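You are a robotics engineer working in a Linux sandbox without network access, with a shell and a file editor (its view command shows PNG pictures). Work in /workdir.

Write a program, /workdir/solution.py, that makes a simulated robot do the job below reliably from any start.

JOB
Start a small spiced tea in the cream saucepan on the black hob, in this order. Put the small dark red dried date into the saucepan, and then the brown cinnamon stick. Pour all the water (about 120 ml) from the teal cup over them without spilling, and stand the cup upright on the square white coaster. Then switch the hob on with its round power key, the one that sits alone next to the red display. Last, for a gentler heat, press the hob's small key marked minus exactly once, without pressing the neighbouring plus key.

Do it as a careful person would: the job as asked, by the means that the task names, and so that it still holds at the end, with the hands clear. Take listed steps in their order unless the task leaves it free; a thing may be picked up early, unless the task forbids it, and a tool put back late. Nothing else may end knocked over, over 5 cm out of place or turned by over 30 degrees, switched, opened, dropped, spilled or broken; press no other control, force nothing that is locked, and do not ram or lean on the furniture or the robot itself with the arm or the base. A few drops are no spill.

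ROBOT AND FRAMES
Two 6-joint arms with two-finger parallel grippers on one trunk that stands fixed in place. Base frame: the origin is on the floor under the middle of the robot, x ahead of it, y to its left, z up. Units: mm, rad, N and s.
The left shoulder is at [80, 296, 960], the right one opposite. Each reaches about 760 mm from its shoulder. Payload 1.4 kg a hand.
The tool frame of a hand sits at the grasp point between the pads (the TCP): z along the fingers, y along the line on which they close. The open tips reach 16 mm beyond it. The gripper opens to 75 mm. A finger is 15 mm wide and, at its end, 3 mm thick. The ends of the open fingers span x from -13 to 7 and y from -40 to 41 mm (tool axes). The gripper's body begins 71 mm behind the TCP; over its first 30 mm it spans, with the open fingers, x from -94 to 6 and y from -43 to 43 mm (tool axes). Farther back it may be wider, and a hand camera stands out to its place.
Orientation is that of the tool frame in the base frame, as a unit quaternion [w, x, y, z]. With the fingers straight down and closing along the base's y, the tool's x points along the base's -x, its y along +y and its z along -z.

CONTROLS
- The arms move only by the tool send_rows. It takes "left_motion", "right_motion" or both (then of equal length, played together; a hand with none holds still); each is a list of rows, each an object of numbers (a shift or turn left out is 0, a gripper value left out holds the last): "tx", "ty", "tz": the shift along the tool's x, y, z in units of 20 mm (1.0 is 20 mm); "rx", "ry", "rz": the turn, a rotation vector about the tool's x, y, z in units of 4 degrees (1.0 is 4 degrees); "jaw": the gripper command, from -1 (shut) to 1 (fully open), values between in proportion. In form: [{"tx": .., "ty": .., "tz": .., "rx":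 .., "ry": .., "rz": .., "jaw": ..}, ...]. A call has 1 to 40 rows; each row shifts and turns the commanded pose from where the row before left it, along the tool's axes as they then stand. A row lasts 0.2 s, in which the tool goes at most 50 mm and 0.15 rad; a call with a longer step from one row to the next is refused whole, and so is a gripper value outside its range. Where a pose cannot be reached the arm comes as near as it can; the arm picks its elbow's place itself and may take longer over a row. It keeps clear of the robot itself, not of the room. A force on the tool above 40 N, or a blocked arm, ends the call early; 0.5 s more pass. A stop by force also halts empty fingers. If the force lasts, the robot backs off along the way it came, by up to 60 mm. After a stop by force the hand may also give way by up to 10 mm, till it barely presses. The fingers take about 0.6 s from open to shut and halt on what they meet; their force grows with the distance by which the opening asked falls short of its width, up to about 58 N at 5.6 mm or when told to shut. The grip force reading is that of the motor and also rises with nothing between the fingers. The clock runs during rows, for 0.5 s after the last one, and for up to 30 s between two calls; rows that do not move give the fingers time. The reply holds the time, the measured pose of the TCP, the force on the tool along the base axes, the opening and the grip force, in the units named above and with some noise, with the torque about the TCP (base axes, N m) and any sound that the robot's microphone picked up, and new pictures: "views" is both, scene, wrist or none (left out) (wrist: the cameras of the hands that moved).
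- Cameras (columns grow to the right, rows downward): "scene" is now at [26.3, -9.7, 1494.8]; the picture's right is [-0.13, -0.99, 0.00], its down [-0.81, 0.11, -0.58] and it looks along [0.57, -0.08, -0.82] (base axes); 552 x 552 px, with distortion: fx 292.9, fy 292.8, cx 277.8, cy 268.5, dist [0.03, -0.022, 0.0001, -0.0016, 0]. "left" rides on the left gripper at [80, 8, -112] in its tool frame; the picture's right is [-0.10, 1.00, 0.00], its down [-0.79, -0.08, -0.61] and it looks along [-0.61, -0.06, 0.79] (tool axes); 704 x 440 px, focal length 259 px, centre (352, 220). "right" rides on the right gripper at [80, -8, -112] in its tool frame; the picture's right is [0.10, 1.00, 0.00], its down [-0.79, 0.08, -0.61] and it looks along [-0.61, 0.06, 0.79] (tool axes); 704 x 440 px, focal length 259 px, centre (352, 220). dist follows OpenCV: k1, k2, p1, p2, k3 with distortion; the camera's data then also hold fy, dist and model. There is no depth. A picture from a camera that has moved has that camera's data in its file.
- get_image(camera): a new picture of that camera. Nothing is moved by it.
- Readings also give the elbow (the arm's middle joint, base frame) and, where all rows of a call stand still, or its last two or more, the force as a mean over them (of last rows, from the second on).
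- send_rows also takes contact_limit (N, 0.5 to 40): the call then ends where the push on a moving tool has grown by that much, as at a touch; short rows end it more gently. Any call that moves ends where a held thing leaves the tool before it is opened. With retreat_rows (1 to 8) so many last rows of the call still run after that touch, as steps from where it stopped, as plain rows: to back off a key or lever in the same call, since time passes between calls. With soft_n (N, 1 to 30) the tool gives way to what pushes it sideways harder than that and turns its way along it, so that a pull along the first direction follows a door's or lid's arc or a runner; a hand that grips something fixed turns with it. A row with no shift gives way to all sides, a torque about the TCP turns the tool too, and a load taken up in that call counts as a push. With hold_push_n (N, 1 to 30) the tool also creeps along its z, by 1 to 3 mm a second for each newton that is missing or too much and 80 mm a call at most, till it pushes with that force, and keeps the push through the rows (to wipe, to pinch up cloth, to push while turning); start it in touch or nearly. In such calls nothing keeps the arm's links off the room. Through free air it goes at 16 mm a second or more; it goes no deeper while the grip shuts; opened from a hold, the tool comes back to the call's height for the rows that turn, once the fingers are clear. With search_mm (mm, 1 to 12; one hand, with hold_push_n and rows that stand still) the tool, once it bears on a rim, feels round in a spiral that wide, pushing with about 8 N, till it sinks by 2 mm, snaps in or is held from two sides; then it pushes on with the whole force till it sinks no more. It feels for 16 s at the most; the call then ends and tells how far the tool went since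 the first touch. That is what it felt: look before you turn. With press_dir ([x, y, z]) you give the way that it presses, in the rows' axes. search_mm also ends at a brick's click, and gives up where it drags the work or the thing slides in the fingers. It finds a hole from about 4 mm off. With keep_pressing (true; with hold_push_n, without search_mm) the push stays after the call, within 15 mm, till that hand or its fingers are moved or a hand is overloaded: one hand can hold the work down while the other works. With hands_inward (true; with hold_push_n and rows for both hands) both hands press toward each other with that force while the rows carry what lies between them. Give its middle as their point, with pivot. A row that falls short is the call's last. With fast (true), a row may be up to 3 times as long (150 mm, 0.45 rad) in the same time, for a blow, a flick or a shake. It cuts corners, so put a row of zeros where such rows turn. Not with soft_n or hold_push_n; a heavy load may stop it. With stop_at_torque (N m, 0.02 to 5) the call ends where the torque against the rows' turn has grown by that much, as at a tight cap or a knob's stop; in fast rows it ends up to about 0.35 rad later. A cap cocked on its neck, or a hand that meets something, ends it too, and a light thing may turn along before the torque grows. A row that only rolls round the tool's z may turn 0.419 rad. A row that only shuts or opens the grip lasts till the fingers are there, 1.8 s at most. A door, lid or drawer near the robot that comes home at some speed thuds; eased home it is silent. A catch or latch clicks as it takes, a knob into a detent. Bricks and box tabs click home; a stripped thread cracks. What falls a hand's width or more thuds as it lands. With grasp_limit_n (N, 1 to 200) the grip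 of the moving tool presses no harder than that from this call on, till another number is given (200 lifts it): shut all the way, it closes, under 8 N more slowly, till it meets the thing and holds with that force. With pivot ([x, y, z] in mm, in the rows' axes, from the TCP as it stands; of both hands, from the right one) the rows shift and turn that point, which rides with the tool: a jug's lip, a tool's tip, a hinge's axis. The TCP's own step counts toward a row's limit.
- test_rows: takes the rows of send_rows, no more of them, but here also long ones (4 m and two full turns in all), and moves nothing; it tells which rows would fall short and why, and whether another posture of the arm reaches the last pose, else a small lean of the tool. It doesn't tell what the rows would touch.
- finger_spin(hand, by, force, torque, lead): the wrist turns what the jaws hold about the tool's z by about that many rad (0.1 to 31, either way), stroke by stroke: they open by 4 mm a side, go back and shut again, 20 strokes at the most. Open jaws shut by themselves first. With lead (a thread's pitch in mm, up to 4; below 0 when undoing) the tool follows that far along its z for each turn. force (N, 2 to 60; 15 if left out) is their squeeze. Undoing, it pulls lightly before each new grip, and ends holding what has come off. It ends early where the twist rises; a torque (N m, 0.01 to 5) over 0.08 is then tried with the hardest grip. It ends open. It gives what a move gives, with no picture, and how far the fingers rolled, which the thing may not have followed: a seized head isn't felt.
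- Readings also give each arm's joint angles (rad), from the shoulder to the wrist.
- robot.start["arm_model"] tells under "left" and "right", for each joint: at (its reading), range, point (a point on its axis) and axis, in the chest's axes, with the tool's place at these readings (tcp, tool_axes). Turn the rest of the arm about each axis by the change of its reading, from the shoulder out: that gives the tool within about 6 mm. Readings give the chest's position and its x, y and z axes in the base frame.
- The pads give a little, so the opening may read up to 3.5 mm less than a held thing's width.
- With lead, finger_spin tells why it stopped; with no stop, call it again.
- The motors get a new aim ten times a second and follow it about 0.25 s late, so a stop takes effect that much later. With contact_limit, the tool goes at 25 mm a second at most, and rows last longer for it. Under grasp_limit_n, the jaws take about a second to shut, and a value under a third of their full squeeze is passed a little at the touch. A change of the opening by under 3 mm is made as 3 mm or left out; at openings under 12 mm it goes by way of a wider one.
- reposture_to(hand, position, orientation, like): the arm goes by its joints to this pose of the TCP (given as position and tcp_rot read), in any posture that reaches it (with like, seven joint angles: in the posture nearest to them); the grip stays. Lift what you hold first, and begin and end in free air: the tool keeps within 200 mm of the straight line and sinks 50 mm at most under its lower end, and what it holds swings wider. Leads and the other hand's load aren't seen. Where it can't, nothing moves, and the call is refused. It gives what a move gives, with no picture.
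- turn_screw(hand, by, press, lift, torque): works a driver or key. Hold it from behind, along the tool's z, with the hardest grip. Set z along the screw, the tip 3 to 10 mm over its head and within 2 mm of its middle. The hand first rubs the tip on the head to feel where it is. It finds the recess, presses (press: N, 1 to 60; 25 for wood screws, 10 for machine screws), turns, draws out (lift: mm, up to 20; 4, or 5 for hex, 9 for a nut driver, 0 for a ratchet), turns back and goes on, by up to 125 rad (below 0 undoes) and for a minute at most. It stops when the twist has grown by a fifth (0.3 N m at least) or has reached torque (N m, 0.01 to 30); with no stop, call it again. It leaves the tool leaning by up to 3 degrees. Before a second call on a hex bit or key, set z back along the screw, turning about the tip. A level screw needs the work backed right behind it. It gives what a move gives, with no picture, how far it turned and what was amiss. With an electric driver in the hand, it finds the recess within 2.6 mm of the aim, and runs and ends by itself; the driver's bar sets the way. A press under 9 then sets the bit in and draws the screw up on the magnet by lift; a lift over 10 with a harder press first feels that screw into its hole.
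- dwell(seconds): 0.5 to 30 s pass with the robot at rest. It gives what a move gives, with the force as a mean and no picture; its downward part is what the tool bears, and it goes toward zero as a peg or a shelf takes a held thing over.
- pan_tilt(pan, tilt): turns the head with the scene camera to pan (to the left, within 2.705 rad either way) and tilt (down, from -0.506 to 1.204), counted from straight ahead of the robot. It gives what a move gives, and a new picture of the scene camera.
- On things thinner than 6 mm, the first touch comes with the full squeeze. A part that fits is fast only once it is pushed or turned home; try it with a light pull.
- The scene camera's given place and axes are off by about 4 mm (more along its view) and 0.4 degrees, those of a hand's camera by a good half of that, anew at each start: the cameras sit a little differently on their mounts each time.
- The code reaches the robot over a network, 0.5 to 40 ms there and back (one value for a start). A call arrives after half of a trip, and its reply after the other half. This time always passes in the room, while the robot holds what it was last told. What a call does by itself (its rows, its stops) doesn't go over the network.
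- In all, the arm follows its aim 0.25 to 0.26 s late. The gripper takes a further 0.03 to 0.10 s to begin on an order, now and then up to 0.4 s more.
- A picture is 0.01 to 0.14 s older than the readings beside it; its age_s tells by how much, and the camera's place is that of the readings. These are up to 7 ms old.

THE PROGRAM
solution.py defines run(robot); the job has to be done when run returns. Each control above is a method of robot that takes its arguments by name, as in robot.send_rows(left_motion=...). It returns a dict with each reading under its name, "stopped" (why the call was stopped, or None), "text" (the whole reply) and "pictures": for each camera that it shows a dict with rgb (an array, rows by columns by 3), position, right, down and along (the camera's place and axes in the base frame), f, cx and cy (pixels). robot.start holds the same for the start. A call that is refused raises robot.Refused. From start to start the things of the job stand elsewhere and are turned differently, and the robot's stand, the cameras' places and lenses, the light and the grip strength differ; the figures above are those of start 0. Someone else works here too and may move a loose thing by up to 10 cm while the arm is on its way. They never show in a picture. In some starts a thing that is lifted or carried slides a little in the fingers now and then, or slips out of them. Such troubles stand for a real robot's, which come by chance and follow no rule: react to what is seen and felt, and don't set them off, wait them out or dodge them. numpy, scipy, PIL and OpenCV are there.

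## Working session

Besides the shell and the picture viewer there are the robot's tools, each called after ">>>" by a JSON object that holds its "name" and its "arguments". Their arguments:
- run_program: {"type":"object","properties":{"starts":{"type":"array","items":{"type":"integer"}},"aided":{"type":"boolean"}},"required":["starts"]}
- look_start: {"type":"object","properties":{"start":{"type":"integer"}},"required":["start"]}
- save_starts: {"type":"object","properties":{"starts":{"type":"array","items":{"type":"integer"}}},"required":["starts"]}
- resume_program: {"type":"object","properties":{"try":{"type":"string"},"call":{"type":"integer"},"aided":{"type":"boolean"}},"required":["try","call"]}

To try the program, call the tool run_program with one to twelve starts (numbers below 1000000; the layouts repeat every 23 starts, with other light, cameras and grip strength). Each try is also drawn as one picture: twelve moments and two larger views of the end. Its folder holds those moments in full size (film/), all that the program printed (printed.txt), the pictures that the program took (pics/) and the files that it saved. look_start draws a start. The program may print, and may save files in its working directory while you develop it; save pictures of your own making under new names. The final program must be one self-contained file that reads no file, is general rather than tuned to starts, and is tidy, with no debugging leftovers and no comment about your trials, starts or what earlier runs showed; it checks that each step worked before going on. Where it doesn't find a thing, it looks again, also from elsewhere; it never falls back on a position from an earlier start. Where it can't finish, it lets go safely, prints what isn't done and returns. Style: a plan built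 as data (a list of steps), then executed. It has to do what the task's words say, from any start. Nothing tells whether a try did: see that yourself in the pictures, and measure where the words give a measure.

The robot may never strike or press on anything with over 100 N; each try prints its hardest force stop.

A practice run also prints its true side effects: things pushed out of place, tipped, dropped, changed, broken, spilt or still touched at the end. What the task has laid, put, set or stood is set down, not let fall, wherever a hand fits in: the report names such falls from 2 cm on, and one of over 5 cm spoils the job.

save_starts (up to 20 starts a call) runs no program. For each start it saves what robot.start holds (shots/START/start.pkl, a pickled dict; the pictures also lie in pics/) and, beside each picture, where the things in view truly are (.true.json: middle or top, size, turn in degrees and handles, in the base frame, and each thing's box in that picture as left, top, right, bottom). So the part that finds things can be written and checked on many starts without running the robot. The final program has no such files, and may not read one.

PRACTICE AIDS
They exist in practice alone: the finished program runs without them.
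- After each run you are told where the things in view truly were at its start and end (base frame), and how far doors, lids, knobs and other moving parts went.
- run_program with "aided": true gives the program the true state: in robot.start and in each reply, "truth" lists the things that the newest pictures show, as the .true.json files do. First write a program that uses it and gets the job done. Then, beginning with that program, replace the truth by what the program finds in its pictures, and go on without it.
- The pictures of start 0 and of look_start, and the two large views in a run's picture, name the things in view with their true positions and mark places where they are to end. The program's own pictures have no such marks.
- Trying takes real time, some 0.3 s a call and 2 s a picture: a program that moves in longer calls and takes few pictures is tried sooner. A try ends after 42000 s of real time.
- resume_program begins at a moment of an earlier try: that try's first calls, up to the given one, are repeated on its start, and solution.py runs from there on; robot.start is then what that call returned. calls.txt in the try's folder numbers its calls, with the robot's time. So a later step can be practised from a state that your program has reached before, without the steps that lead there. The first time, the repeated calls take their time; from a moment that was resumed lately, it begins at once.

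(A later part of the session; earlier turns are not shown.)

```bash
cd /workdir; cat dev/src/30_see.py dev/src/40_space.py
```

```text
# ---------------------------------------------------------------- pictures

class Camera:
    """A pinhole camera; the columns of `axes` are its right, down and along."""

    def __init__(self, position, axes, focal, centre):
        self.position, self.axes, self.focal, self.centre = position, axes, focal, centre

    def depth(self, points):
        return (points - self.position) @ self.axes[:, 2]

    def project(self, points):
        local = (points - self.position) @ self.axes
        return local[..., :2] / np.maximum(local[..., 2:], 5) * self.focal + self.centre

    def on_level(self, pixels, z):
        """Where the rays through pixels meet the height z; far off for rays that never do."""
        flat = (np.asarray(pixels, float) - self.centre) / self.focal
        rays = flat @ self.axes[:, :2].T + self.axes[:, 2]
        return self.position + rays * (z - self.position[2]) / np.minimum(rays[..., 2:], -1e-3)


@dataclass
class Patch:
    """A part of a picture that has a thing's colour."""
    outline: np.ndarray     # convex
    worktop: float          # the share of the pixels round it that show the worktop
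    whole: bool             # whether the robot hides none of it

    @property
    def size(self):
        return np.sqrt(cv2.contourArea(self.outline))


class Picture:
    """One undistorted picture, its colours divided by the beige of the worktop and walls."""

    def __init__(self, data):
        focal, centre = np.array([data["f"], data.get("fy", data["f"])]), np.array([data["cx"], data["cy"]]) - 0.5
        rgb = np.ascontiguousarray(data["rgb"])
        if data.get("dist") is not None:
            lens = np.array([[focal[0], 0, centre[0]], [0, focal[1], centre[1]], [0, 0, 1]])
            rgb = cv2.undistort(rgb, lens, np.array(data["dist"], float))
        axes = Rotation.from_matrix(np.array([data["right"], data["down"], data["along"]]).T).as_matrix()
        self.stated = Camera(np.array(data["position"], float), axes, focal, centre)
        image = cv2.GaussianBlur(rgb.astype(np.float32), (0, 0), 0.7)
        r, g, b = sample = image[::3, ::3].reshape(-1, 3).T + 1
        beige = (g > 90) & (r < 248) & (abs(np.log(r / g) - 0.06) < 0.12) & (abs(np.log(g / b) - 0.12) < 0.14)
        white = np.median(sample[:, beige], axis=1) if beige.sum() > 200 else np.array([170.0, 160.0, 142.0])
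        self.image = image / white.astype(np.float32)
        self.size = np.array(image.shape[1::-1])
        self.border = hull(corners((0, self.size[0] - 1), (0, self.size[1] - 1), (0,))[:, :2])
        self.scores = {}

    def score(self, kind):
        if kind.colour not in self.scores:
            self.scores[kind.colour] = kind.colour(*self.image.transpose(2, 0, 1)).astype(np.float32)
        return self.scores[kind.colour]

    def blank(self):
        return np.zeros(self.image.shape[:2], np.uint8)

    def patches(self, kind, hidden):
        """The patches of a thing's colour, each alone and also joined with its smaller neighbours."""
        mask = ((self.score(kind) > kind.level) & (hidden == 0)).astype(np.uint8)
        count, labels, stats, _ = cv2.connectedComponentsWithStats(cv2.morphologyEx(mask, cv2.MORPH_OPEN, disc(1)))
        found = []
        for label in np.flatnonzero(stats[1:, 4] >= 8) + 1:
            left, top, width, height, _ = stats[label]
            window = np.s_[max(top - 8, 0):top + height + 8, max(left - 8, 0):left + width + 8]
            patch = (labels[window] == label).astype(np.uint8)
            near, covered = cv2.dilate(patch, disc(3)) > 0, hidden[window] > 0
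            r, g, b = self.image[window][(cv2.dilate(patch, disc(6)) > 0) & ~near & ~covered].T
            worktop = (g > 0.5) & (abs(r - g) < 0.13 * g) & (b > 0.85 * g)
            pixels = hull(np.argwhere(patch)[:, ::-1] + (window[1].start, window[0].start))
            found.append(Patch(hull(np.vstack(pixels[:, None] + circle(0.5 + kind.fringe, 0, 8)[:, :2])),
                               worktop.sum() / max(len(worktop), 1), not (near & covered).any()))
        middles, sizes = np.array([middle(p.outline) for p in found]), np.array([p.size for p in found])
        for patch, at in zip(found[:], middles):
            group = np.flatnonzero((norm(middles - at) < 1.3 * patch.size) & (sizes <= patch.size))
            if len(group) > 1:
                found.append(Patch(hull(np.vstack([found[i].outline for i in group])), patch.worktop,
                                   all(found[i].whole for i in group)))
        return found

    def silhouette(self, camera, points):
        """The part of a convex shape's outline that lies in the picture, or None."""
        area, part = cv2.intersectConvexConvex(hull(camera.project(points)), self.border)
        return hull(part[:, 0]) if area > 5 else None

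    def edges(self, kind, pixels, normals, reach):
        """How far along each outward normal the thing's colour ends; NaN where no clear edge shows."""
        steps = np.arange(-reach - 3, reach + 3.1, 0.5)
        profile = sample_at(self.score(kind), pixels[:, None] + normals[:, None] * steps[:, None])
        drop = -gaussian_filter1d(profile, 2.0, axis=1, order=1, mode="nearest") * 8
        best = (drop * np.exp(-0.5 * (steps / reach) ** 2))[:, 6:-6].argmax(axis=1) + 6
        rows = np.arange(len(pixels))
        for _ in range(2):
            best = best + np.stack([drop[rows, best + shift] for shift in (-1, 0, 1)]).argmax(axis=0) - 1
        before, peak, after = (drop[rows, best + shift] for shift in (-1, 0, 1))
        offset = steps[best] + 0.25 * (before - after) / np.minimum(before - 2 * peak + after, -1e-6)
        return np.where((peak > 0.55 * kind.level) & (peak >= before) & (peak >= after), offset + kind.fringe, np.nan)

    def top_view(self, camera, centre, frame, half, step):
        """The picture resampled on a level patch round `centre`, whose axes are those of `frame`."""
        xs, ys = np.meshgrid(*(np.arange(-h, h + step / 2, step) for h in half))
        pixels = camera.project(centre + np.dstack([xs, ys, 0 * xs]) @ frame.T)
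        return cv2.remap(self.image, pixels.astype(np.float32), None, cv2.INTER_LINEAR)

    def ring(self, camera, centre, reach):
        """The pixel at the middle of the light round key that lies within `reach` of `centre`, or None."""
        step, half = 0.5, KEY_RADIUS + 6
        blur = max(0.7, 0.5 * camera.depth(centre) / camera.focal[0])
        view = np.log(self.top_view(camera, centre, np.eye(3), (half + reach,) * 2, step)[..., 1:].mean(axis=2) + 0.15)
        slopes = np.dstack([gaussian_filter(view, blur / step, order=order) for order in ((0, 1), (1, 0))])
        slopes /= np.hypot(norm(slopes), 0.025 / blur)[..., None]
        offsets = np.dstack(np.meshgrid(*[np.arange(-half, half + step / 2, step)] * 2))
        radius = norm(offsets)[..., None] + 1e-6
        band = np.exp(-0.5 * ((radius - KEY_RADIUS - 1.3 * blur) / blur) ** 2)
        match = cv2.matchTemplate(slopes, (-offsets / radius * band / band.sum()).astype(np.float32), cv2.TM_CCORR)
        _, best, _, at = cv2.minMaxLoc(match)
        shift = np.array(at) * step - reach
        return camera.project(centre + np.r_[shift, 0]) if best > 0.55 and abs(shift).max() < reach - step else None


def differ(first, second):
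    """Whether two views of the display both show a digit, and not the same one."""
    likeness = cv2.matchTemplate(first, second[12:-12, 12:-12], cv2.TM_CCOEFF_NORMED).max()
    return min(first.max(), second.max()) > GLOW.level and likeness < 0.85


def disc(radius):
    return cv2.getStructuringElement(cv2.MORPH_ELLIPSE, (2 * radius + 1,) * 2)


def sample_at(image, pixels, outside=0.0):
    return map_coordinates(image, [pixels[..., 1], pixels[..., 0]], order=1, cval=outside, output=float)


def hull(pixels):
    return cv2.convexHull(np.clip(pixels, -5000, 5000).astype(np.float32))[:, 0]


def paint(mask, pixels):
    """Fill the convex hull of the pixels."""
    cv2.fillConvexPoly(mask, hull(pixels).round().astype(np.int32), 1)
    return mask


def middle(polygon):
    moments = cv2.moments(polygon)
    return np.array([moments["m10"], moments["m01"]]) / moments["m00"] if moments["m00"] else polygon.mean(axis=0)


def long_axis(polygon):
    moments = cv2.moments(hull(polygon - polygon.mean(axis=0)))
    return 0.5 * np.arctan2(2 * moments["mu11"], moments["mu20"] - moments["mu02"])


def overlap(first, second):
    """Intersection over union of two convex polygons."""
    if first is None or second is None:
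        return 0.0
    areas = cv2.contourArea(first), cv2.contourArea(second)
    common = min(max(cv2.intersectConvexConvex(first, second)[0], 0), *areas)
    return common / max(sum(areas) - common, 1e-6)


def outline(camera, points, count):
    """Evenly spaced places on the outline of a convex shape: weights that mix its points, and outward normals."""
    pixels = camera.project(points)
    behind = cv2.convexHull(pixels.astype(np.float32), returnPoints=False)[:, 0]
    ahead = np.roll(behind, -1)
    sides = pixels[ahead] - pixels[behind]
    ends = np.cumsum(norm(sides))
    at = (np.arange(count) + 0.5) / count * ends[-1]
    side = np.searchsorted(ends, at)
    part = 1 - (ends[side] - at) / norm(sides[side])
    depth = np.maximum(camera.depth(points), 5)
    near, far = (1 - part) / depth[behind[side]], part / depth[ahead[side]]
    weights = np.zeros((count, len(points)))
    weights[np.arange(count), behind[side]] = near / (near + far)
    weights[np.arange(count), ahead[side]] = far / (near + far)
    return weights, sides[side][:, ::-1] * (1, -1) / norm(sides[side])[:, None]


# ---------------------------------------------------------------- estimate

@dataclass
class Sighting:
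    """Points of one thing that were seen at pixels, each measured along one direction of the picture."""
    name: str
    points: np.ndarray      # in the thing's own frame
    pixels: np.ndarray
    normals: np.ndarray
    noise: float            # of each point alone, in pixels
    shift: float = 0.3      # of all of them together
    swell: float = 0.0      # of the outline's thickness

    @classmethod
    def of_spot(cls, name, point, pixel, noise):
        return cls(name, np.array([point] * 2), np.array([pixel] * 2), np.eye(2), noise, 0.0)


class Estimate:
    """A Gaussian over named blocks of numbers, refined by a robust iterated Kalman step."""

    def __init__(self):
        self.mean, self.cov, self.blocks = np.zeros(0), np.zeros((0, 0)), {}

    def __getitem__(self, name):
        return self.mean[self.blocks[name]]

    def __contains__(self, name):
        return name in self.blocks

    def copy(self):
        other = Estimate()
        other.mean, other.cov, other.blocks = self.mean.copy(), self.cov.copy(), dict(self.blocks)
        return other

    def reset(self, name, mean, spread):
        if name not in self.blocks:
            self.blocks[name] = np.arange(len(spread)) + len(self.mean)
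            self.mean, self.cov = np.pad(self.mean, (0, len(spread))), np.pad(self.cov, (0, len(spread)))
        self.fade(name, 0.0, spread)
        self.mean[self.blocks[name]] = mean

    def fade(self, name, keep, spread):
        """Forget all but the part `keep` of a block that varies about zero by `spread`."""
        block = self.blocks[name]
        self.mean[block] *= keep
        self.cov[block] *= keep
        self.cov[:, block] *= keep
        self.loosen(name, np.sqrt(1 - keep ** 2) * np.asarray(spread))

    def loosen(self, name, spread):
        self.cov[self.blocks[name], self.blocks[name]] += np.square(spread)

    def refined(self, names, misses, noise, shared, guess):
        """The estimate near `guess` that also explains `misses(estimate)`, which depend on the named blocks."""
        new, used = guess.copy(), np.concatenate([self.blocks[name] for name in names])
        steps = 1e-3 * np.sqrt(self.cov[used, used]) + 1e-9
        trust = None
        for _ in range(6):
            miss, slope = misses(new), np.zeros((len(noise), len(self.mean)))
            for index, step in zip(used, steps):
                new.mean[index] += step
                slope[:, index] = (misses(new) - miss) / step
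                new.mean[index] -= step
            expected = slope @ self.cov @ slope.T + shared
            if trust is None:
                trust = 1 / (1 + miss ** 2 / (expected.diagonal() + noise ** 2) / 4) ** 2
            for _ in range(3):
                inverse = np.linalg.inv(expected + np.diag(noise ** 2 / trust))
                pull = inverse @ (slope @ (new.mean - self.mean) - miss)
                trust = 1 / (1 + (noise / trust * pull / 2) ** 2)
            before, new.mean = new.mean, self.mean + self.cov @ slope.T @ pull
            if abs(slope @ (new.mean - before)).max() < 0.2:
                break
        new.cov = self.cov - self.cov @ slope.T @ inverse @ slope @ self.cov
        new.cov = (new.cov + new.cov.T) / 2
        return new


# ---------------------------------------------------------------- planning

def search(cost, low, high, rounds=22, size=110):
    """The cheapest parameters that an evolution finds from a box of first guesses, and their cost."""
    low, high = np.array(low, float), np.array(high, float)
    points = RANDOM.uniform(low, high, (6 * size, len(low)))
    costs = cost(points)
    for done in range(rounds):
        best = np.argsort(costs)[:int(size * (0.4 - 0.25 * done / rounds))]
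        points, costs = points[best], costs[best]
        a, b, c = RANDOM.integers(len(points), size=(3, size))
        new = points[np.minimum(a, b)] + RANDOM.uniform(0.2, 1.0, (size, 1)) * (points[b] - points[c])
        new = np.clip(new + 0.002 * (high - low) * RANDOM.normal(size=new.shape), low, high)
        points, costs = np.vstack([points, new]), np.r_[costs, cost(new)]
    return points[costs.argmin()], costs.min()


def spheres(radius, spacing, *points):
    """Rows of (x, y, z, radius) along a chain of points."""
    centres = np.concatenate([line(a, b, spacing) for a, b in zip(points, points[1:])])
    return np.c_[centres, np.full(len(centres), radius)]


def hand_spheres(opening):
    parts = [spheres(12, 18, (-83, -32, -77), (-5, -32, -77), (-5, 32, -77), (-83, 32, -77), (-83, -32, -77)),
             spheres(30, 24, (-44, 0, -100), (-44, 0, -195)),
             spheres(12, 14, (-15, 0, -125), (80, 0, -125)), spheres(19, 16, (87, -8, -121), (87, 8, -121))]
    for f in fingers(opening):
        parts += [spheres(0, 12, f[0], f[4]), spheres(0, 12, f[2], f[7]),
                  spheres(0, 13, f[1], f[5], f[8], f[3]), spheres(0, 16, f[[1, 3]].mean(0), f[[5, 8]].mean(0))]
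    return np.concatenate(parts)


def solid(aside, above):
    """Signed distance to an upright body, from the distances beside it and above its top."""
    return np.hypot(excess(aside), excess(above)) + np.minimum(np.maximum(aside, above), 0)


def post(foot, low_radius, top_radius, height):
    def distance(x, y, z):
        radius = low_radius + (top_radius - low_radius) * np.clip((z - foot[2]) / height, 0, 1)
        return solid(np.hypot(x - foot[0], y - foot[1]) - radius, z - foot[2] - height)
    return distance


def block(foot, frame, half, height):
    def distance(x, y, z):
        along = [abs((x - foot[0]) * axis[0] + (y - foot[1]) * axis[1]) - h for axis, h in zip(frame.T, half)]
        return solid(solid(*along), z - foot[2] - height)
    return distance


def pot(foot):
    def distance(x, y, z):
        aside = np.hypot(x - foot[0], y - foot[1]) - PAN_RADIUS
        return np.minimum(solid(abs(aside + 1.5) - 1.5, z - foot[2] - PAN_HEIGHT), solid(aside, z - foot[2] - PAN_FLOOR))
    return distance


class Space:
    """The room that one arm has with a given opening and load. All joint angles here are true ones."""
    LINKS = np.linspace(0, 1, 8)[:, None]

    def __init__(self, world, arm, opening=None, load=None, without=()):
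        self.kin, self.level = arm.kin, world.level
        error = world.errors(arm, arm.q, 0)
        self.low, self.high = arm.kin.low + excess(error), arm.kin.high - excess(-error)
        self.obstacles = [distance for name, distance in world.obstacles() if name not in without]
        if "hob" in world.heights:
            origin, frame = world.pose("hob")
            self.obstacles += [block(origin + frame @ (x, y, 0), frame, half, height) for x, y, *half, height in SURROUNDINGS]
        self.upright = world.in_hand(arm)[1][:, 2] if world.cup_full and world.holder("cup") is arm else None
        self.below = world.est["cup"][:2] if arm.held and arm.held.name != "cup" and "cup" in world.heights else None
        self.hand = hand_spheres(arm.opening if opening is None else opening)
        if arm.held and load is None:
            load = arm.held.name, *world.in_hand(arm), 0.0
        if load:
            name, origin, frame, slack = load
            points = KINDS[name].shape[::max(len(KINDS[name].shape) // 26, 1)] @ frame.T + origin
            self.hand = np.vstack([self.hand, np.c_[points, np.full(len(points), -slack)]])

    def gaps(self, q):
        """How near hand and arm come to the things, and how near to the worktop."""
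        (_, elbow, wrist, centre, tcp), _, tool = self.kin.chain(q)
        hand = self.hand[:, :3] @ np.swapaxes(tool, -1, -2) + tcp[..., None, :]
        links = wrist[..., None, :] + (elbow - wrist)[..., None, :] * self.LINKS
        points = np.concatenate([hand, links, centre[..., None, :]], axis=-2)
        radii = np.r_[self.hand[:, 3], np.full(len(self.LINKS) + 1, 42.0)]
        x, y, z = np.moveaxis(points, -1, 0).astype(np.float32, order="C")
        nearest = np.min([distance(x, y, z) for distance in self.obstacles], axis=0)
        own = np.hypot(x - self.kin.base[0], y - self.kin.base[1])[..., :len(self.hand)].min(axis=-1) - 90
        return np.minimum((nearest - radii).min(axis=-1), own), (z - self.level - radii).min(axis=-1)

    def strain(self, q, far=0.0):
        """What it costs to be near or past the ends of the joints' ranges, or out of reach by `far`."""
        room = np.minimum(q - self.low, self.high - q)
        return 20 * far + (3000 * excess(-room) + 30 * excess(0.12 - room)).sum(axis=-1)

    def risk(self, q):
        """What it costs to tip a full cup farther than is safe, or to carry anything else over it."""
        position, tool = self.kin.pose(q)
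        if self.upright is not None:
            return 3 * excess(np.arccos(np.clip((tool @ self.upright)[..., 2], -1, 1)) / DEG, 30)
        return 0.0 if self.below is None else 0.2 * excess(85 - norm(position[..., :2] - self.below))

    def cost(self, q, far, margin, floor=None):
        """Strain, plus the lack of `margin` from the things and of `floor` (else `margin`) from the worktop."""
        total = self.strain(q, far)
        near = total < 400
        gap, height = self.gaps(q[near])
        lack = excess(np.maximum(margin - gap, (margin if floor is None else floor) - height))
        total[near] += np.minimum(3 * lack + 12 * excess(lack, 0.6 * margin), 400)
        total[~near] += 400
        return total

    def pose_cost(self, position, tool, margin, floor=None):
        return self.cost(*self.kin.joints(position, tool), margin, floor)

    def route(self, start, goal, margin):
        """Waypoints from start to goal that keep the margin, or near the ends the gap that the ends have."""
        ends = np.array([start, goal])
        end_gaps, end_places = np.minimum(*self.gaps(ends)), self.kin.pose(ends)[0]

        def measure(vias, steps):
            nodes = np.concatenate([np.broadcast_to(start, (len(vias), 1, 6)), vias.reshape(len(vias), -1, 6),
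                                    np.broadcast_to(goal, (len(vias), 1, 6))], axis=1)
            legs, parts = np.diff(nodes, axis=1), (np.arange(steps) + 0.5) / steps
            q = (nodes[:, :-1, None] + legs[:, :, None] * parts[:, None]).reshape(len(vias), -1, 6)
            away = norm(self.kin.pose(q)[0][:, :, None] - end_places)
            wanted = np.minimum((end_gaps - 2 + 0.25 * away).min(axis=2), margin)
            lack = excess(wanted - np.minimum(*self.gaps(q))) + excess(self.risk(q), self.risk(start))
            return lack.max(axis=1), lack.mean(axis=1) + 2 * norm(legs * (2, 2, 1.5, 1, 1, 0.6)).sum(axis=1)

        best, least = np.zeros(0), measure(np.zeros((1, 0)), 60)[0][0]
        for count in (1, 2):
            if least > 1:
                low = np.tile(np.maximum(ends.min(axis=0) - 0.7, self.low + 0.03), count)
                high = np.tile(np.minimum(ends.max(axis=0) + 0.7, self.high - 0.03), count)
                vias, _ = search(lambda v: sum(measure(v, 24 // (count + 1))), low, high, 10 + 6 * count, 50)
                lack = measure(vias[None], 40)[0][0]
                best, least = (vias, lack) if lack < least else (best, least)
        if least > 0.6 * margin:
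            raise Again("no free way was found")
        return [*best.reshape(-1, 6), goal]
```

```bash
cd /workdir; cat dev/src/50_world.py
```

```text
# ---------------------------------------------------------------- what the robot believes

@dataclass
class Spot:
    """A patch of a picture, and the place (x, y, turn) and height at which a thing would look like it."""
    patch: Patch
    place: np.ndarray
    height: float
    fit: float


@dataclass
class Held:
    """A thing in a hand, its pose in the tool frame as it was taken, and the arm's posture then."""
    name: str
    origin: np.ndarray
    frame: np.ndarray
    taken_at: np.ndarray


class World:
    """The places of the things and the errors of arms and cameras, kept up to date from pictures."""
    ARM_ERRORS = {"offset": np.array([1.5, 2.5, 4.0, 5.0, 2.5, 6.0]) * DEG,
                  "play": np.full(6, 0.15 * DEG),
                  "sag": np.full(3, 0.5 * DEG),
                  "wander": np.array([0.12, 0.15, 0.2, 0.3, 0.3, 0.4]) * DEG,
                  "mount": np.r_[2.0, 2.0, 2.5, np.full(3, 0.25 * DEG)]}
    TCP_ERROR = 7.0
    SCENE_MOUNT = np.r_[4.0, 4.0, 6.0, np.full(3, 0.4 * DEG)]
    SLIP = np.r_[2.5, 1.5, 2.5, np.array([1.5, 4.0, 1.5]) * DEG]
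    MEMORY = 0.7    # the joint travel over which the wander is forgotten

    def __init__(self, robot):
        self.robot, self.est = robot, Estimate()
        self.arms = [Arm(robot, name) for name in ("left", "right")]
        self.heights = {}       # of the things found, over the worktop
        self.seen = set()       # the things that the last picture showed
        self.cup_full = True
        self.est.reset("level", 750, [40])
        self.est.reset("scene mount", 0, self.SCENE_MOUNT)
        for arm in self.arms:
            for part, spread in self.ARM_ERRORS.items():
                self.est.reset(f"{arm.name} {part}", -0.2 * DEG * (part == "play"), spread)
            self.est = self.est.refined([arm.name + " offset"], lambda e: self.tool(arm, e)[0] - arm.kin.pose(arm.q)[0],
                                        np.full(3, self.TCP_ERROR), 0, self.est)

    @property
    def level(self):
        return self.est["level"][0]

    def errors(self, arm, q, way, est=None):
        """True joint angles minus motor angles."""
        offset, play, sag, wander = ((est or self.est)[f"{arm.name} {part}"] for part in list(self.ARM_ERRORS)[:4])
        reach = norm(np.array(arm.kin.chain(q)[0])[:, :2] - arm.kin.base[:2])
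        levers = (reach[3:].mean() - reach[:3]) / (400, 300, 150) - 1
        fresh = np.exp(-norm(q - arm.seen_at) / self.MEMORY)
        return offset + play * way + wander * fresh + np.r_[0, sag * levers, 0, 0]

    def joints(self, arm, est=None):
        return arm.q + self.errors(arm, arm.q, arm.way, est)

    def tool(self, arm, est=None):
        return arm.kin.pose(self.joints(arm, est))

    def in_hand(self, arm, est=None):
        slip = (est or self.est)[arm.held.name + " slip"]
        swivel = rotation(slip[3:])
        return swivel @ arm.held.origin + slip[:3], swivel @ arm.held.frame

    def holder(self, name):
        return next((arm for arm in self.arms if arm.held and arm.held.name == name), None)

    def pose(self, name, est=None):
        """The middle of a thing's foot, and its axes."""
        est, arm = est or self.est, self.holder(name)
        if arm:
            (position, tool), (origin, frame) = self.tool(arm, est), self.in_hand(arm, est)
            return position + tool @ origin, tool @ frame
        x, y, yaw = est[name]
        return np.array([x, y, est["level"][0] + self.heights[name]]), turn(2, yaw)

    def placed(self, name, points, est=None):
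        origin, frame = self.pose(name, est)
        return origin + points @ frame.T

    def has_moved(self, name, origin, frame):
        """Whether a thing is no longer about in this pose."""
        now, now_frame = self.pose(name)
        return norm(now - origin) > 15 or (name in ("date", "stick") and abs(frame[:, 0] @ now_frame[:, 0]) < 0.93)

    def put(self, name, place, height, spread=30.0):
        self.est.reset(name, place, [spread, spread, spread * DEG])
        self.heights[name] = height

    def forget(self, name):
        self.heights.pop(name, None)

    def middle(self):
        """The middle of the job's things that have been found."""
        places = [self.pose(name)[0] for name in JOB_THINGS if name in self.heights]
        if not places:
            raise Failed("none of the things is to be seen")
        return np.mean(places, axis=0)

    def take_up(self, arm, name):
        """Note that a thing is now in the hand, where the closing fingers have pushed it."""
        (position, tool), (origin, frame) = self.tool(arm), self.pose(name)
        origin, frame = tool.T @ (origin - position), tool.T @ frame
        if KINDS[name].period:
            frame = turn(2, -np.arctan(frame[1, 0] / frame[0, 0])) @ frame
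        arm.held = Held(name, origin - Y * (origin + frame @ KINDS[name].shape.mean(axis=0))[1], frame, self.joints(arm))
        arm.weight = WEIGHTS[name] + WEIGHTS["water"] * (name == "cup" and self.cup_full)
        self.est.reset(name + " slip", 0, self.SLIP)

    def let_go(self, arm):
        name = arm.held.name
        origin, frame = self.pose(name)
        arm.held, arm.weight = None, 0.0
        self.put(name, np.r_[origin[:2], np.arctan2(frame[1, 0], frame[0, 0])], self.support(name, lambda _: origin))

    def support(self, name, point_at):
        """The height of what a thing rests on, if at each height it would be at `point_at(height)`."""
        if name == "pan":
            return HOB_HEIGHT
        rests = {"pan": (HOB_HEIGHT + PAN_FLOOR, lambda p: norm(p) < PAN_RADIUS),
                 "hob": (HOB_HEIGHT, lambda p: all(abs(p) < HOB_HALF)),
                 "coaster": (COASTER_HEIGHT, lambda p: all(abs(p) < COASTER_HALF))}
        for other in {"date": rests, "stick": rests, "cup": ["coaster"]}.get(name, ()):
            if other in self.heights:
                (origin, frame), (height, contains) = self.pose(other), rests[other]
                if contains(((point_at(height) - origin) @ frame)[:2]):
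                    return height
        return 0.0

    def obstacles(self):
        """Pairs of a name and the function that gives the distance of points from that thing."""
        makers = {"pan": lambda o, f: [pot(o)],
                  "hob": lambda o, f: [block(o, f, HOB_HALF, HOB_HEIGHT + 2)],
                  "cup": lambda o, f: [post(o, CUP_FOOT, CUP_RIM, CUP_HEIGHT)],
                  "date": lambda o, f: [post(o, 12, 12, 18)],
                  "stick": lambda o, f: [block(o, f, (35, 6), 12)],
                  "jug": lambda o, f: [post(o, 52, 70, 245), block(o + f[:, 0] * 85, f, (42, 20), 215)],
                  "kettle": lambda o, f: [post(o, 92, 62, 238), block(o + f[:, 0] * 85, f, (36, 20), 203)]}
        found = [("robot", block(np.zeros(3), np.eye(3), PLATFORM[:2], PLATFORM[2]))]
        for name, make in makers.items():
            if name in self.heights and not self.holder(name):
                found += [(name, distance) for distance in make(*self.pose(name))]
        return found

    # ------------------------------------------------------------ looking

    def look(self, arm=None):
        """Take a picture with an arm's camera, or else with the head's, and learn from it."""
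        still = arm or self.arms[0]
        reply = self.robot.send_rows(**{still.name + "_motion": [STILL]}, views="wrist" if arm else "scene")
        for each in self.arms:
            each.take(reply)
        view = View(self, Picture(reply["pictures"][arm.name if arm else "scene"]), arm)
        view.study()
        return view


class View:
    """One picture, matched with what the robot believes."""
    FARTHEST_MOVE = 150

    def __init__(self, world, picture, arm):
        self.world, self.picture, self.arm = world, picture, arm
        for each in world.arms:
            world.est.fade(each.name + " wander", np.exp(-norm(each.q - each.seen_at) / world.MEMORY),
                           world.ARM_ERRORS["wander"])
            each.seen_at = each.q
            if each.held:
                world.est.loosen(each.held.name + " slip", 0.5 * world.SLIP)
        for name in {"date", "stick", "cup"} & set(world.heights):
            world.est.loosen(name, (0.3, 0.3, DEG))
        self.robot_mask = self.robot_pixels()

    def camera(self, est=None):
        est, stated = est or self.world.est, self.picture.stated
        position, axes = stated.position, stated.axes
        if self.arm:
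            (read, read_tool), (true, tool) = self.arm.kin.pose(self.arm.q), self.world.tool(self.arm, est)
            position, axes = true + tool @ read_tool.T @ (position - read), tool @ read_tool.T @ axes
        mount = est[(self.arm.name if self.arm else "scene") + " mount"]
        return Camera(position + axes @ mount[:3], axes @ rotation(mount[3:]), stated.focal, stated.centre)

    def robot_pixels(self):
        mask, camera = self.picture.blank(), self.camera()
        for arm in self.world.arms:
            (*links, position), _, tool = arm.kin.chain(self.world.joints(arm))
            for part in fingers(arm.opening) + [RAILS]:
                if camera.depth(position + part @ tool.T).min() > 10:
                    paint(mask, camera.project(position + part @ tool.T))
            balls = hand_spheres(arm.opening)
            balls[:, :3] = position + balls[:, :3] @ tool.T
            for *centre, radius in [] if arm is self.arm else np.vstack([balls, spheres(48, 25, *links)]):
                depth = camera.depth(np.array(centre))
                if depth > radius + 20:
                    at = np.clip(camera.project(np.array(centre)), -5000, 5000).astype(int)
                    cv2.circle(mask, at.tolist(), int(1.15 * radius * camera.focal[0] / depth), 1, -1)
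        return cv2.dilate(mask, disc(7 if self.arm else 3))

    def shows(self, name, camera, points):
        """Which points of a thing are in the picture with nothing in front of them."""
        world, pixels, mask = self.world, camera.project(points), self.robot_mask
        for arm in world.arms:
            if arm.held and arm.held.name != name:
                load = camera.project(world.placed(arm.held.name, KINDS[arm.held.name].shape))
                mask = mask | cv2.dilate(paint(self.picture.blank(), load), disc(7))
        free = (sample_at(mask, pixels, 1.0) == 0) & (camera.depth(points) > 40)
        free &= ((pixels > 8) & (pixels < self.picture.size - 9)).all(axis=1)
        ways, along = camera.position - points, np.arange(8.0, 330, 7)
        rays = points[:, None] + ways[:, None] * np.minimum(along / norm(ways)[:, None], 1)[..., None]
        for other, distance in world.obstacles():
            if other != name:
                free &= (distance(*rays.transpose(2, 0, 1)) > np.minimum(0.2 * along - 2, 4)).all(axis=1)
        return free

    def fitted(self, name, camera, patch, height, yaw):
        """The spot at which a thing with this turn covers the patch best."""
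        kind, frame, picture = KINDS[name], turn(2, yaw), self.picture
        shape = kind.shape @ frame.T
        z = self.world.level + height + shape[:, 2].mean()
        target = camera.on_level(middle(patch.outline), z)
        origin = target - shape.mean(axis=0)
        for _ in range(3):
            model = picture.silhouette(camera, origin + shape)
            if model is not None:
                origin += target - camera.on_level(middle(model), z)
        fit = overlap(patch.outline, picture.silhouette(camera, origin + shape))
        if kind.black:
            fit -= excess(sample_at(picture.image[..., 0], camera.project(origin + kind.black @ frame.T)).mean(), 0.4)
        return Spot(patch, np.r_[origin[:2], yaw], height, fit)

    def plausible(self, name, point, patch):
        """Whether the thing could be at this point: within reach, and a small one on the worktop or the hob."""
        world = self.world
        if point[0] < PLATFORM[0] or min(norm((point - arm.kin.base)[:2]) for arm in world.arms) > 800:
            return False
        if name in world.heights and norm(point[:2] - world.est[name][:2]) > self.FARTHEST_MOVE:
            return False
        if name not in ("date", "stick", "coaster"):
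            return True
        return ("hob" in world.heights and 30 < norm(point - world.placed("hob", DISPLAY)) < 700
                and (patch.worktop > 0.5 or point[2] > world.level + HOB_HEIGHT))

    def spot(self, name, camera):
        """The spot in the picture that is most likely the thing, or None."""
        world, kind, spots = self.world, KINDS[name], []
        half = world.level + kind.shape[:, 2].mean()
        for patch in self.picture.patches(kind, self.robot_mask):
            height = world.support(name, lambda h: camera.on_level(middle(patch.outline), half + h))
            if self.plausible(name, camera.on_level(middle(patch.outline), half + height), patch):
                yaw = long_axis(camera.on_level(patch.outline, half + height)[:, :2])
                spots.append(self.fitted(name, camera, patch, height, yaw))
                if kind.period not in (0, np.pi) and patch.size > 8:
                    spots += [self.fitted(name, camera, patch, height, yaw)
                              for yaw in np.arange(0, kind.period, 7.5 * DEG)]
        last = world.est[name][:2] if name in world.heights else None
        spots = [spot for spot in spots if spot.fit > kind.sure and camera.depth(self.at_spot(spot, kind.shape)).min() > 60]
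        return max(spots, default=None,
                   key=lambda spot: spot.fit - (0 if last is None else norm(spot.place[:2] - last) / 600))

    def find_hob(self):
        """Find the hob by its red display in a row with three light keys on black."""
        world, camera, best, least = self.world, self.camera(), None, 0.08
        light = cv2.GaussianBlur(self.picture.image[..., 1], (0, 0), 1.5)
        keys, frames = np.array(list(KEYS.values())) - DISPLAY, turn(2, np.arange(360) * DEG)
        around = keys[:, None] + circle(23, 0, 6)
        body = corners((-110, -50, 10, 70, 120), (-100, -70), (HOB_HEIGHT,)) - DISPLAY
        for patch in self.picture.patches(GLOW, self.robot_mask):
            display = camera.on_level(middle(patch.outline), world.level + DISPLAY[2])
            if not self.plausible("hob", display, patch):
                continue
            on_keys, beside, behind = (sample_at(light, camera.project(display + np.einsum("aij,...j->a...i", frames, p)),
                                                 np.nan) for p in (keys, around, body))
            score = (on_keys - np.median(beside, axis=2) - excess(beside.mean(axis=2), 0.6)).min(axis=1)
            score = np.nan_to_num(score - excess(behind.std(axis=1), 0.12) - excess(np.median(behind, axis=1), 0.6))
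            if score.max() > least:
                yaw = score.argmax() * DEG
                best, least = np.r_[(display - turn(2, yaw) @ DISPLAY)[:2], yaw], score.max()
        if best is not None:
            world.put("hob", best, 0.0, 15)

    def at_spot(self, spot, points):
        return np.r_[spot.place[:2], self.world.level + spot.height] + points @ turn(2, spot.place[2]).T

    def spot_sighting(self, name, spot, camera):
        centre = KINDS[name].shape.mean(axis=0)
        noise = 1 + spot.patch.size * (1 - spot.fit) / 4
        return Sighting.of_spot(name, centre, camera.project(self.at_spot(spot, centre)), noise)

    def edge_sightings(self, est, reach):
        """What the picture shows of the outlines and keys near where `est` has them."""
        world, camera, found = self.world, self.camera(est), []
        for name, kind in KINDS.items():
            if name not in world.heights or (self.arm and kind.rough > 2):
                continue
            points = world.placed(name, kind.shape, est)
            if camera.depth(points).min() < 20:
                continue
            weights, normals = outline(camera, points, 28)
            free = self.shows(name, camera, weights @ points)
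            if free.sum() < 6:
                continue
            weights, normals, pixels = weights[free], normals[free], camera.project(weights[free] @ points)
            rough = kind.rough * camera.focal[0] / camera.depth(points).mean()
            offsets = self.picture.edges(kind, pixels, normals, np.ceil(reach + rough))
            clear = np.isfinite(offsets)
            if clear.mean() > 0.6 and clear.sum() >= 6:
                pixels = pixels + normals * offsets[:, None]
                found.append(Sighting(name, weights[clear] @ kind.shape, pixels[clear], normals[clear],
                                      np.hypot(0.5, rough), np.hypot(0.3, 0.5 * rough), np.hypot(0.5, rough)))
        if "hob" in world.heights:
            for key in KEYS.values():
                rim = world.placed("hob", key + circle(KEY_RADIUS + 2, 0, 8), est)
                pixel = self.picture.ring(camera, rim.mean(axis=0), 12) if self.shows("hob", camera, rim).all() else None
                if pixel is not None:
                    found.append(Sighting.of_spot("hob", key, pixel, 0.6))
        return found

    def explain(self, sightings, guess):
        """The world's estimate refined by the sightings."""
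        world = self.world
        if not sightings:
            return guess
        names, arms = {"level", "scene mount"}, {self.arm}
        for sighting in sightings:
            arms.add(world.holder(sighting.name))
            names.add(sighting.name + " slip" * bool(world.holder(sighting.name)))
        names |= {f"{arm.name} {part}" for arm in arms if arm for part in world.ARM_ERRORS}

        def misses(est):
            camera = self.camera(est)
            return np.concatenate([((camera.project(world.placed(s.name, s.points, est)) - s.pixels) * s.normals).sum(1)
                                   for s in sightings])

        noise = np.concatenate([np.full(len(s.points), s.noise) for s in sightings])
        shared = block_diag(*[s.shift ** 2 * s.normals @ s.normals.T + s.swell ** 2 for s in sightings])
        return world.est.refined(sorted(names), misses, noise, shared, guess)

    def digit(self):
        """The glow of the hob's display, as seen from above."""
        origin, frame = self.world.pose("hob")
        view = self.picture.top_view(self.camera(), origin + frame @ DISPLAY, frame, (18, 18), 0.5)
        return excess(GLOW.colour(*view.transpose(2, 0, 1))).astype(np.float32)

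    def misfit(self, name, spot, est):
        """How much less the patch overlaps the thing where `est` has it than at the spot."""
        expected = self.picture.silhouette(self.camera(est), self.world.placed(name, KINDS[name].shape, est))
        return spot.fit - overlap(spot.patch.outline, expected)

    def in_full(self, name, spot, camera):
        """Whether all of a thing at this spot would be in view."""
        points = self.at_spot(spot, KINDS[name].shape)
        return self.shows(name, camera, outline(camera, points, 20)[0] @ points).mean() > 0.85

    def study(self):
        """Line the picture up by patches of colour, notice what is new or has moved, then refine by edges."""
        world, camera, spots = self.world, self.camera(), {}
        if "hob" not in world.heights:
            self.find_hob()
        for name, kind in KINDS.items():
            known = name in world.heights
            spot = None if world.holder(name) or (self.arm and known and kind.rough > 2) else self.spot(name, camera)
            if spot and not known and spot.patch.whole:
                world.put(name, spot.place, spot.height)
            if spot and name in world.heights:
                spots[name] = spot
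        marks = [self.spot_sighting(name, spot, camera) for name, spot in spots.items() if spot.patch.whole]
        guess = self.explain(marks, world.est)
        sighted = {sighting.name for sighting in self.edge_sightings(guess, 6)}
        for name, spot in spots.items():
            if self.misfit(name, spot, guess) > (0.2 if name in sighted else 0.08):
                moved = self.spot(name, self.camera(guess))
                if moved and self.in_full(name, moved, self.camera(guess)):
                    world.put(name, moved.place, moved.height)
                    guess = self.explain(marks, world.est)
        for reach in (6, 3):
            sightings = self.edge_sightings(guess, reach)
            guess = self.explain(sightings, guess)
        world.est = guess if sightings else world.est
        world.seen = {sighting.name for sighting in sightings}
        world.seen |= {name for name, spot in spots.items() if self.misfit(name, spot, world.est) < 0.15}
```

```bash
cd /workdir; cat dev/src/60_hand.py dev/src/70_job.py
```

```text
# ---------------------------------------------------------------- moving and looking with one hand

class Hand:
    """Moves one arm in true joint angles and poses, as the world's estimate has them."""
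    REST = np.array([-1.2, -0.35, 1.65, 1.2, np.pi / 2, 0.0])
    TALLEST = 270   # over the worktop: no thing on it is taken to reach so high
    HINDERED = 12   # an arm that stays so far from its goal has met something

    def __init__(self, world, arm):
        self.world, self.arm, self.kin = world, arm, arm.kin
        self.calibrated = self.resting = False
        self.trail = []     # the postures by which the hand came into a tight place

    @property
    def q(self):
        return self.world.joints(self.arm)

    @property
    def pose(self):
        return self.world.tool(self.arm)

    def space(self, **options):
        return Space(self.world, self.arm, **options)

    def joints(self, position, tool):
        return self.kin.joints(position, tool)[0]

    def motor_angles(self, path):
        way = np.clip(self.arm.way + (path[-1] - [self.q, *path][-2]) / self.arm.BACKLASH, -1, 1)
        return [q - self.world.errors(self.arm, q, way) for q in path]

    def go(self, path, pace=1.0, within=None, free=True):
        """Follow waypoints; with `within`, nudge on till the TCP is that near the last one."""
        self.resting = False
        for _ in range(3):
            stopped = self.arm.follow(self.motor_angles(path), pace, free)
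            self.check_hold()
            if stopped:
                raise Again(f"the {self.arm.name} arm was stopped: {stopped}")
            path, miss = path[-1:], norm(self.pose[0] - self.kin.pose(path[-1])[0])
            if within is None or miss < within:
                return
        if miss > self.HINDERED:
            raise Again(f"the {self.arm.name} arm is hindered")

    def check_hold(self):
        """Notice when what the hand held is no longer between the fingers."""
        arm = self.arm
        if arm.held and arm.opening < 0.5 * WIDTHS[arm.held.name]:
            name = arm.held.name
            self.world.let_go(arm)
            self.world.forget(name)
            raise Again(f"the {name} slipped out of the fingers")

    def creep(self, path, pace, **options):
        """Go into a tight place, and remember the way out."""
        self.trail += [self.q, *path[:-1]]
        self.go(path, pace, **options)

    def back_off(self):
        path, self.trail = self.trail[::-1], []
        if path:
            self.go(path, 0.6, free=False)

    def withdraw(self, shift, pace):
        """Leave a tight place in a straight line if the arm can, else upwards by the shoulder alone."""
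        (position, tool), self.trail = self.pose, []
        q, far = self.kin.joints(line(position, position + shift, 30)[1:], tool)
        if self.space().strain(q, far).max() > 30:
            q = [raised(self.q, norm(shift) / norm((position - self.kin.base)[:2]))]
        self.go(list(q), pace)

    def travel(self, goal, margin=35):
        self.back_off()
        held = self.arm.held
        self.go(self.space().route(self.q, goal, margin), 0.5 if held and held.name == "cup" else 1.0)

    def tap(self, down, up, force):
        """In one call, go down to a posture, press slowly up to a force, and go up again. Returns the reply."""
        arm, (down, up) = self.arm, (self.motor_angles([down]), self.motor_angles([up]))
        rows = arm.rows(down, 0.15)
        for share in line([0], [force], 1.5)[1:, 0]:
            arm.weight = -share
            rows += arm.rows(down, 1.0)
        arm.weight = 0.0
        arm.send(rows + [STILL] + arm.rows(up, 0.5) + [STILL])
        return arm.reply

    def rest(self):
        """Fold the arm up and aside, out of the head's view."""
        if not self.resting:
            self.travel(self.REST, 45)
            self.resting = True

    def unfold_blind(self):
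        """Go to rest before anything has been seen: straight up, and then round above everything."""
        self.withdraw(150 * Z, 1.0)
        self.go([np.r_[self.q[0], self.REST[1:]], self.REST])
        self.resting = True

    def look(self):
        return self.world.look(self.arm)

    def look_at(self, target, distance, roll=None, floor=60):
        """Go where the camera has a clear, steep view of the target, and look."""
        self.back_off()
        space, lens, now, held = self.space(), self.arm.lens, self.q, self.arm.held
        along = np.arange(25.0, 300, 9)[:, None]
        aim = lens.centre * ((0.45, 0.6) if held and held.name == "cup" else (1, 0.5))

        def cost(q):
            position, tool = self.kin.pose(q)
            ray = position + tool @ lens.position - target
            length, pixel = norm(ray), lens.project(np.einsum("nji,nj->ni", tool, target - position))
            sight = target + along * (ray / length[:, None])[:, None]
            clear = np.min([gap(*sight.transpose(2, 0, 1)) for gap in space.obstacles], axis=(0, 2))
            total = space.cost(q, 0, 50, floor) + space.risk(q) + 0.1 * abs(length - distance) + 3 * excess(14 - clear)
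            total += 0.1 * norm((pixel - aim) * (0.6, 1.5)) + 40 * excess(0.9 - ray[:, 2] / length)
            return total + 1.5 * norm(q - now) + (0 if roll is None else 25 * abs(q[:, 5] - roll))

        self.travel(search(cost, space.low, space.high, 30)[0], 45)
        return self.look()

    def calibrate(self):
        """Learn the arm's errors from two high views of what the head has seen."""
        if not self.calibrated:
            for roll in (0.7, -0.7):
                self.look_at(self.world.middle(), 400, roll, self.TALLEST)
            self.calibrated = True


def raised(q, angle):
    """The same posture with the shoulder turned up."""
    return q - np.array([0, angle, 0, 0, 0, 0])
# ---------------------------------------------------------------- the job

class Job:
    """The skills that the plan's steps are made of. Each can be begun again after it has raised Again."""
    SQUEEZE = {"date": 14.0, "stick": 14.0, "cup": 200.0}
    OPENINGS = {"date": 44.0, "stick": 34.0}
    TILTS = np.array([28, 44, 60, 76, 92, 108]) * DEG     # the water stays in at the second and is out at the last
    KEY_FORCES = (3.0, 8.0, 15.0, 25.0)
    FEASIBLE = 90   # the highest cost of a pose that is still used

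    def __init__(self, robot):
        self.robot, self.world = robot, World(robot)
        self.hands = [Hand(self.world, arm) for arm in self.world.arms]

    def use(self, *points):
        """The hand that is best placed for these points, made ready; the other one rests."""
        hand = min(self.hands, key=lambda h: (not h.arm.held, max(norm((p - h.kin.base)[:2]) for p in points)))
        for other in self.hands:
            if other is not hand:
                other.rest()
        hand.calibrate()
        return hand

    def holding(self, name):
        return next((hand for hand in self.hands if hand.arm is self.world.holder(name)), None)

    def clear_hands(self):
        for hand in self.hands:
            hand.back_off()
            if not hand.arm.held:
                hand.rest()

    def give_up(self):
        """Set down whatever is held where it was taken from, and leave the hands clear."""
        for hand in self.hands:
            if held := hand.arm.held:
                hand.travel(raised(held.taken_at, 0.12))
                hand.creep([held.taken_at], 0.3, free=False)
                self.release(hand)
        self.clear_hands()

    # ------------------------------------------------------------ finding

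    def turn_head(self, point):
        head = np.array(self.robot.start["pictures"]["scene"]["position"])
        self.robot.pan_tilt(pan=float(np.arctan2(point[1], point[0])),
                            tilt=float(np.clip(np.arctan2(head[2] - point[2], norm(point[:2])), 0.5, 1.2)))

    def survey(self):
        for hand in self.hands:
            if not hand.resting:
                hand.unfold_blind()
        self.world.look()
        self.find(*JOB_THINGS)
        self.turn_head(self.world.middle())
        self.world.look()

    def find(self, *names):
        """Look for those of the things whose places are not known, with the head and then with a hand."""
        world = self.world

        def missing():
            return [name for name in names if name not in world.heights]

        if not missing():
            return
        self.clear_hands()
        for bearing in (0.0, -0.5, 0.5):
            if missing():
                self.turn_head(turn(2, bearing) @ (500, 0, world.level))
                world.look()
        middle = world.middle()
        self.turn_head(middle)
        pan = [world.pose("pan")[0] + 20 * Z] if "pan" in world.heights else []
        for target in [*pan, middle, *(middle + circle(150, 0, 6))]:
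            if missing():
                self.use(target).look_at(target, 380, floor=Hand.TALLEST)
        if missing():
            raise Failed("these could not be found: " + ", ".join(missing()))

    def sees(self, hand, name):
        """Whether the hand's camera, or else the head's, shows the thing."""
        hand.look()
        if name not in self.world.seen:
            self.world.look()
        return name in self.world.seen

    def look_again(self, hand, name):
        """Get a good view of a thing, and search for it if it is not in its place."""
        hand.look_at(self.world.pose(name)[0] + 10 * Z, 300)
        if name not in self.world.seen and name != "hob":
            self.world.forget(name)
            self.find(name)

    def close_in(self, hand, name, plan, stages, may_hide=False):
        """Come up to a thing by stages, looking at each one, and plan anew whenever it has been moved.

        `plan()` gives a function from a stage to joint angles, which follows the newest estimate; that is returned.
        Unless the hand `may_hide` the thing, it steps back for a better view when the thing does not show.
        """
        world = self.world
        for _ in range(4):
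            posture = plan()
            for number, stage in enumerate(stages):
                before = world.pose(name)
                if number:
                    hand.creep([posture(stage)], 0.5, within=3)
                else:
                    hand.travel(posture(stage))
                if not self.sees(hand, name) and not may_hide:
                    self.look_again(hand, name)
                    may_hide = not world.has_moved(name, *before)
                    break
                if world.has_moved(name, *before):
                    break
            else:
                return posture
        raise Again(f"the {name} does not stay in its place")

    # ------------------------------------------------------------ taking and leaving

    def best(self, what, cost, low, high, rounds=22):
        choice, least = search(cost, low, high, rounds)
        if least > self.FEASIBLE:
            raise Again(f"there is no room to {what}")
        return choice

    def grasp(self, hand, name):
        """Shut the fingers on a thing and check that they have it."""
        arm, opening = hand.arm, hand.arm.opening
        arm.grip(0, self.SQUEEZE[name])
        if not -5 < arm.opening - WIDTHS[name] < 10:
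            arm.grip(opening)
            raise Again(f"the fingers missed the {name}")
        self.world.take_up(arm, name)

    def release(self, hand):
        name = hand.arm.held.name
        self.world.let_go(hand.arm)
        hand.arm.grip(WIDTHS[name] + 14)
        if name == "cup":
            hand.withdraw(-95 * hand.pose[1][:, 2], 0.4)
        hand.back_off()

    # ------------------------------------------------------------ date and cinnamon

    def plan_pinch(self, hand, name):
        """A function from the distance still to go to joint angles that bring the fingertips down round a thing."""
        world, long = self.world, name == "stick"
        space = hand.space(opening=self.OPENINGS[name], without=(name, "hob") if world.heights[name] > 10 else (name,))

        def pose(x, distance):
            heading, lean, side, along, across, slant = np.moveaxis(x[..., None], -2, 0)
            origin, frame = world.pose(name)
            tool = pointing(np.arctan2(frame[1, 0], frame[0, 0]) + heading[..., 0], lean[..., 0], side[..., 0])
            position = origin + along * frame[:, 0] + across * tool[..., 1] - tool @ TIP
            position[..., 2] = origin[2] + 1 - (np.vstack(fingers(WIDTHS[name])) @ tool[..., 2, :, None]).min(axis=(-2, -1))
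            position[..., :2] += (4 * tool[..., 2])[..., :2]
            return position + distance * ((1 - slant) * Z - slant * tool[..., 2]), tool

        def cost(x):
            heading, lean, side, along, across, slant = x.T
            room = np.max([space.pose_cost(*pose(x, distance), 14, -10) for distance in (0, 25, 55)], axis=0)
            return (0.5 * (room + space.pose_cost(*pose(x, 90), 20)) + abs(np.sin(heading)) * (60 if long else 20)
                    + 4 * abs(lean - 0.3) + 25 * abs(side) + 0.3 * abs(along) + abs(across) + slant)

        far = 24 if long else 0
        choice = self.best(f"take the {name}", cost, (-1.6, -0.9, -0.45, -far, -7, 0), (4.7, 0.9, 0.45, far, 7, 1), 30)
        return lambda distance: hand.joints(*pose(choice, distance))

    def pick(self, name):
        hand = self.use(self.world.pose(name)[0], self.world.pose("pan")[0])
        hand.back_off()
        hand.arm.grip(self.OPENINGS[name])
        posture = self.close_in(hand, name, lambda: self.plan_pinch(hand, name), (90, 30))
        hand.creep([posture(11)], 0.4, within=2)
        hand.creep([posture(0)], 0.3, free=False)
        self.grasp(hand, name)
        hand.back_off()
        hand.look()
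        return hand

    def plan_lowering(self, hand, name):
        """From height to joint angles that take the held thing to the pan's floor, the rim between hand and camera."""
        world = self.world
        origin, frame = world.in_hand(hand.arm)
        centre = origin + frame @ KINDS[name].shape.mean(axis=0)
        space = hand.space(opening=WIDTHS[name] + 14, load=(name, origin, frame, 6.0))
        away = world.pose("pan")[0] - hand.kin.base

        def joints(x):
            tool = pointing(np.arctan2(away[1], away[0]) + x[..., 3], x[..., 4], x[..., 5], x[..., 6])
            return hand.kin.joints(world.pose("pan")[0] + x[..., :3] - tool @ centre, tool)

        def cost(x):
            q, far = joints(x)
            return (sum(space.cost(raised(q, angle), far, 9) for angle in (0, 0.04, 0.09))
                    + 0.5 * x[:, 2] + 2 * excess(norm(x[:, :2]), 65) + 0.03 * norm(x[:, :2]))

        choice = self.best(f"put the {name} into the pan", cost,
                           (-70, -70, 12, -0.6, 0, -0.4, -0.5), (70, 70, 48, 0.6, 1.3, 0.4, 0.5), 34)
        return lambda height: raised(joints(choice)[0], height / norm(away[:2]))

    def in_pan(self, name):
        return self.world.heights.get(name) == HOB_HEIGHT + PAN_FLOOR

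    def put_in_pan(self, name):
        self.find("pan", name)
        if self.in_pan(name) and not self.holding(name):
            return
        hand = self.holding(name) or self.pick(name)
        for height in (130, 85):
            posture = self.close_in(hand, "pan", lambda: self.plan_lowering(hand, name), (height,))
        hand.creep([posture(25)], 0.4, within=3)
        hand.creep([posture(0)], 0.3, free=False)
        self.release(hand)
        self.look_again(hand, name)
        if not self.in_pan(name):
            raise Again(f"the {name} is not in the pan")
```

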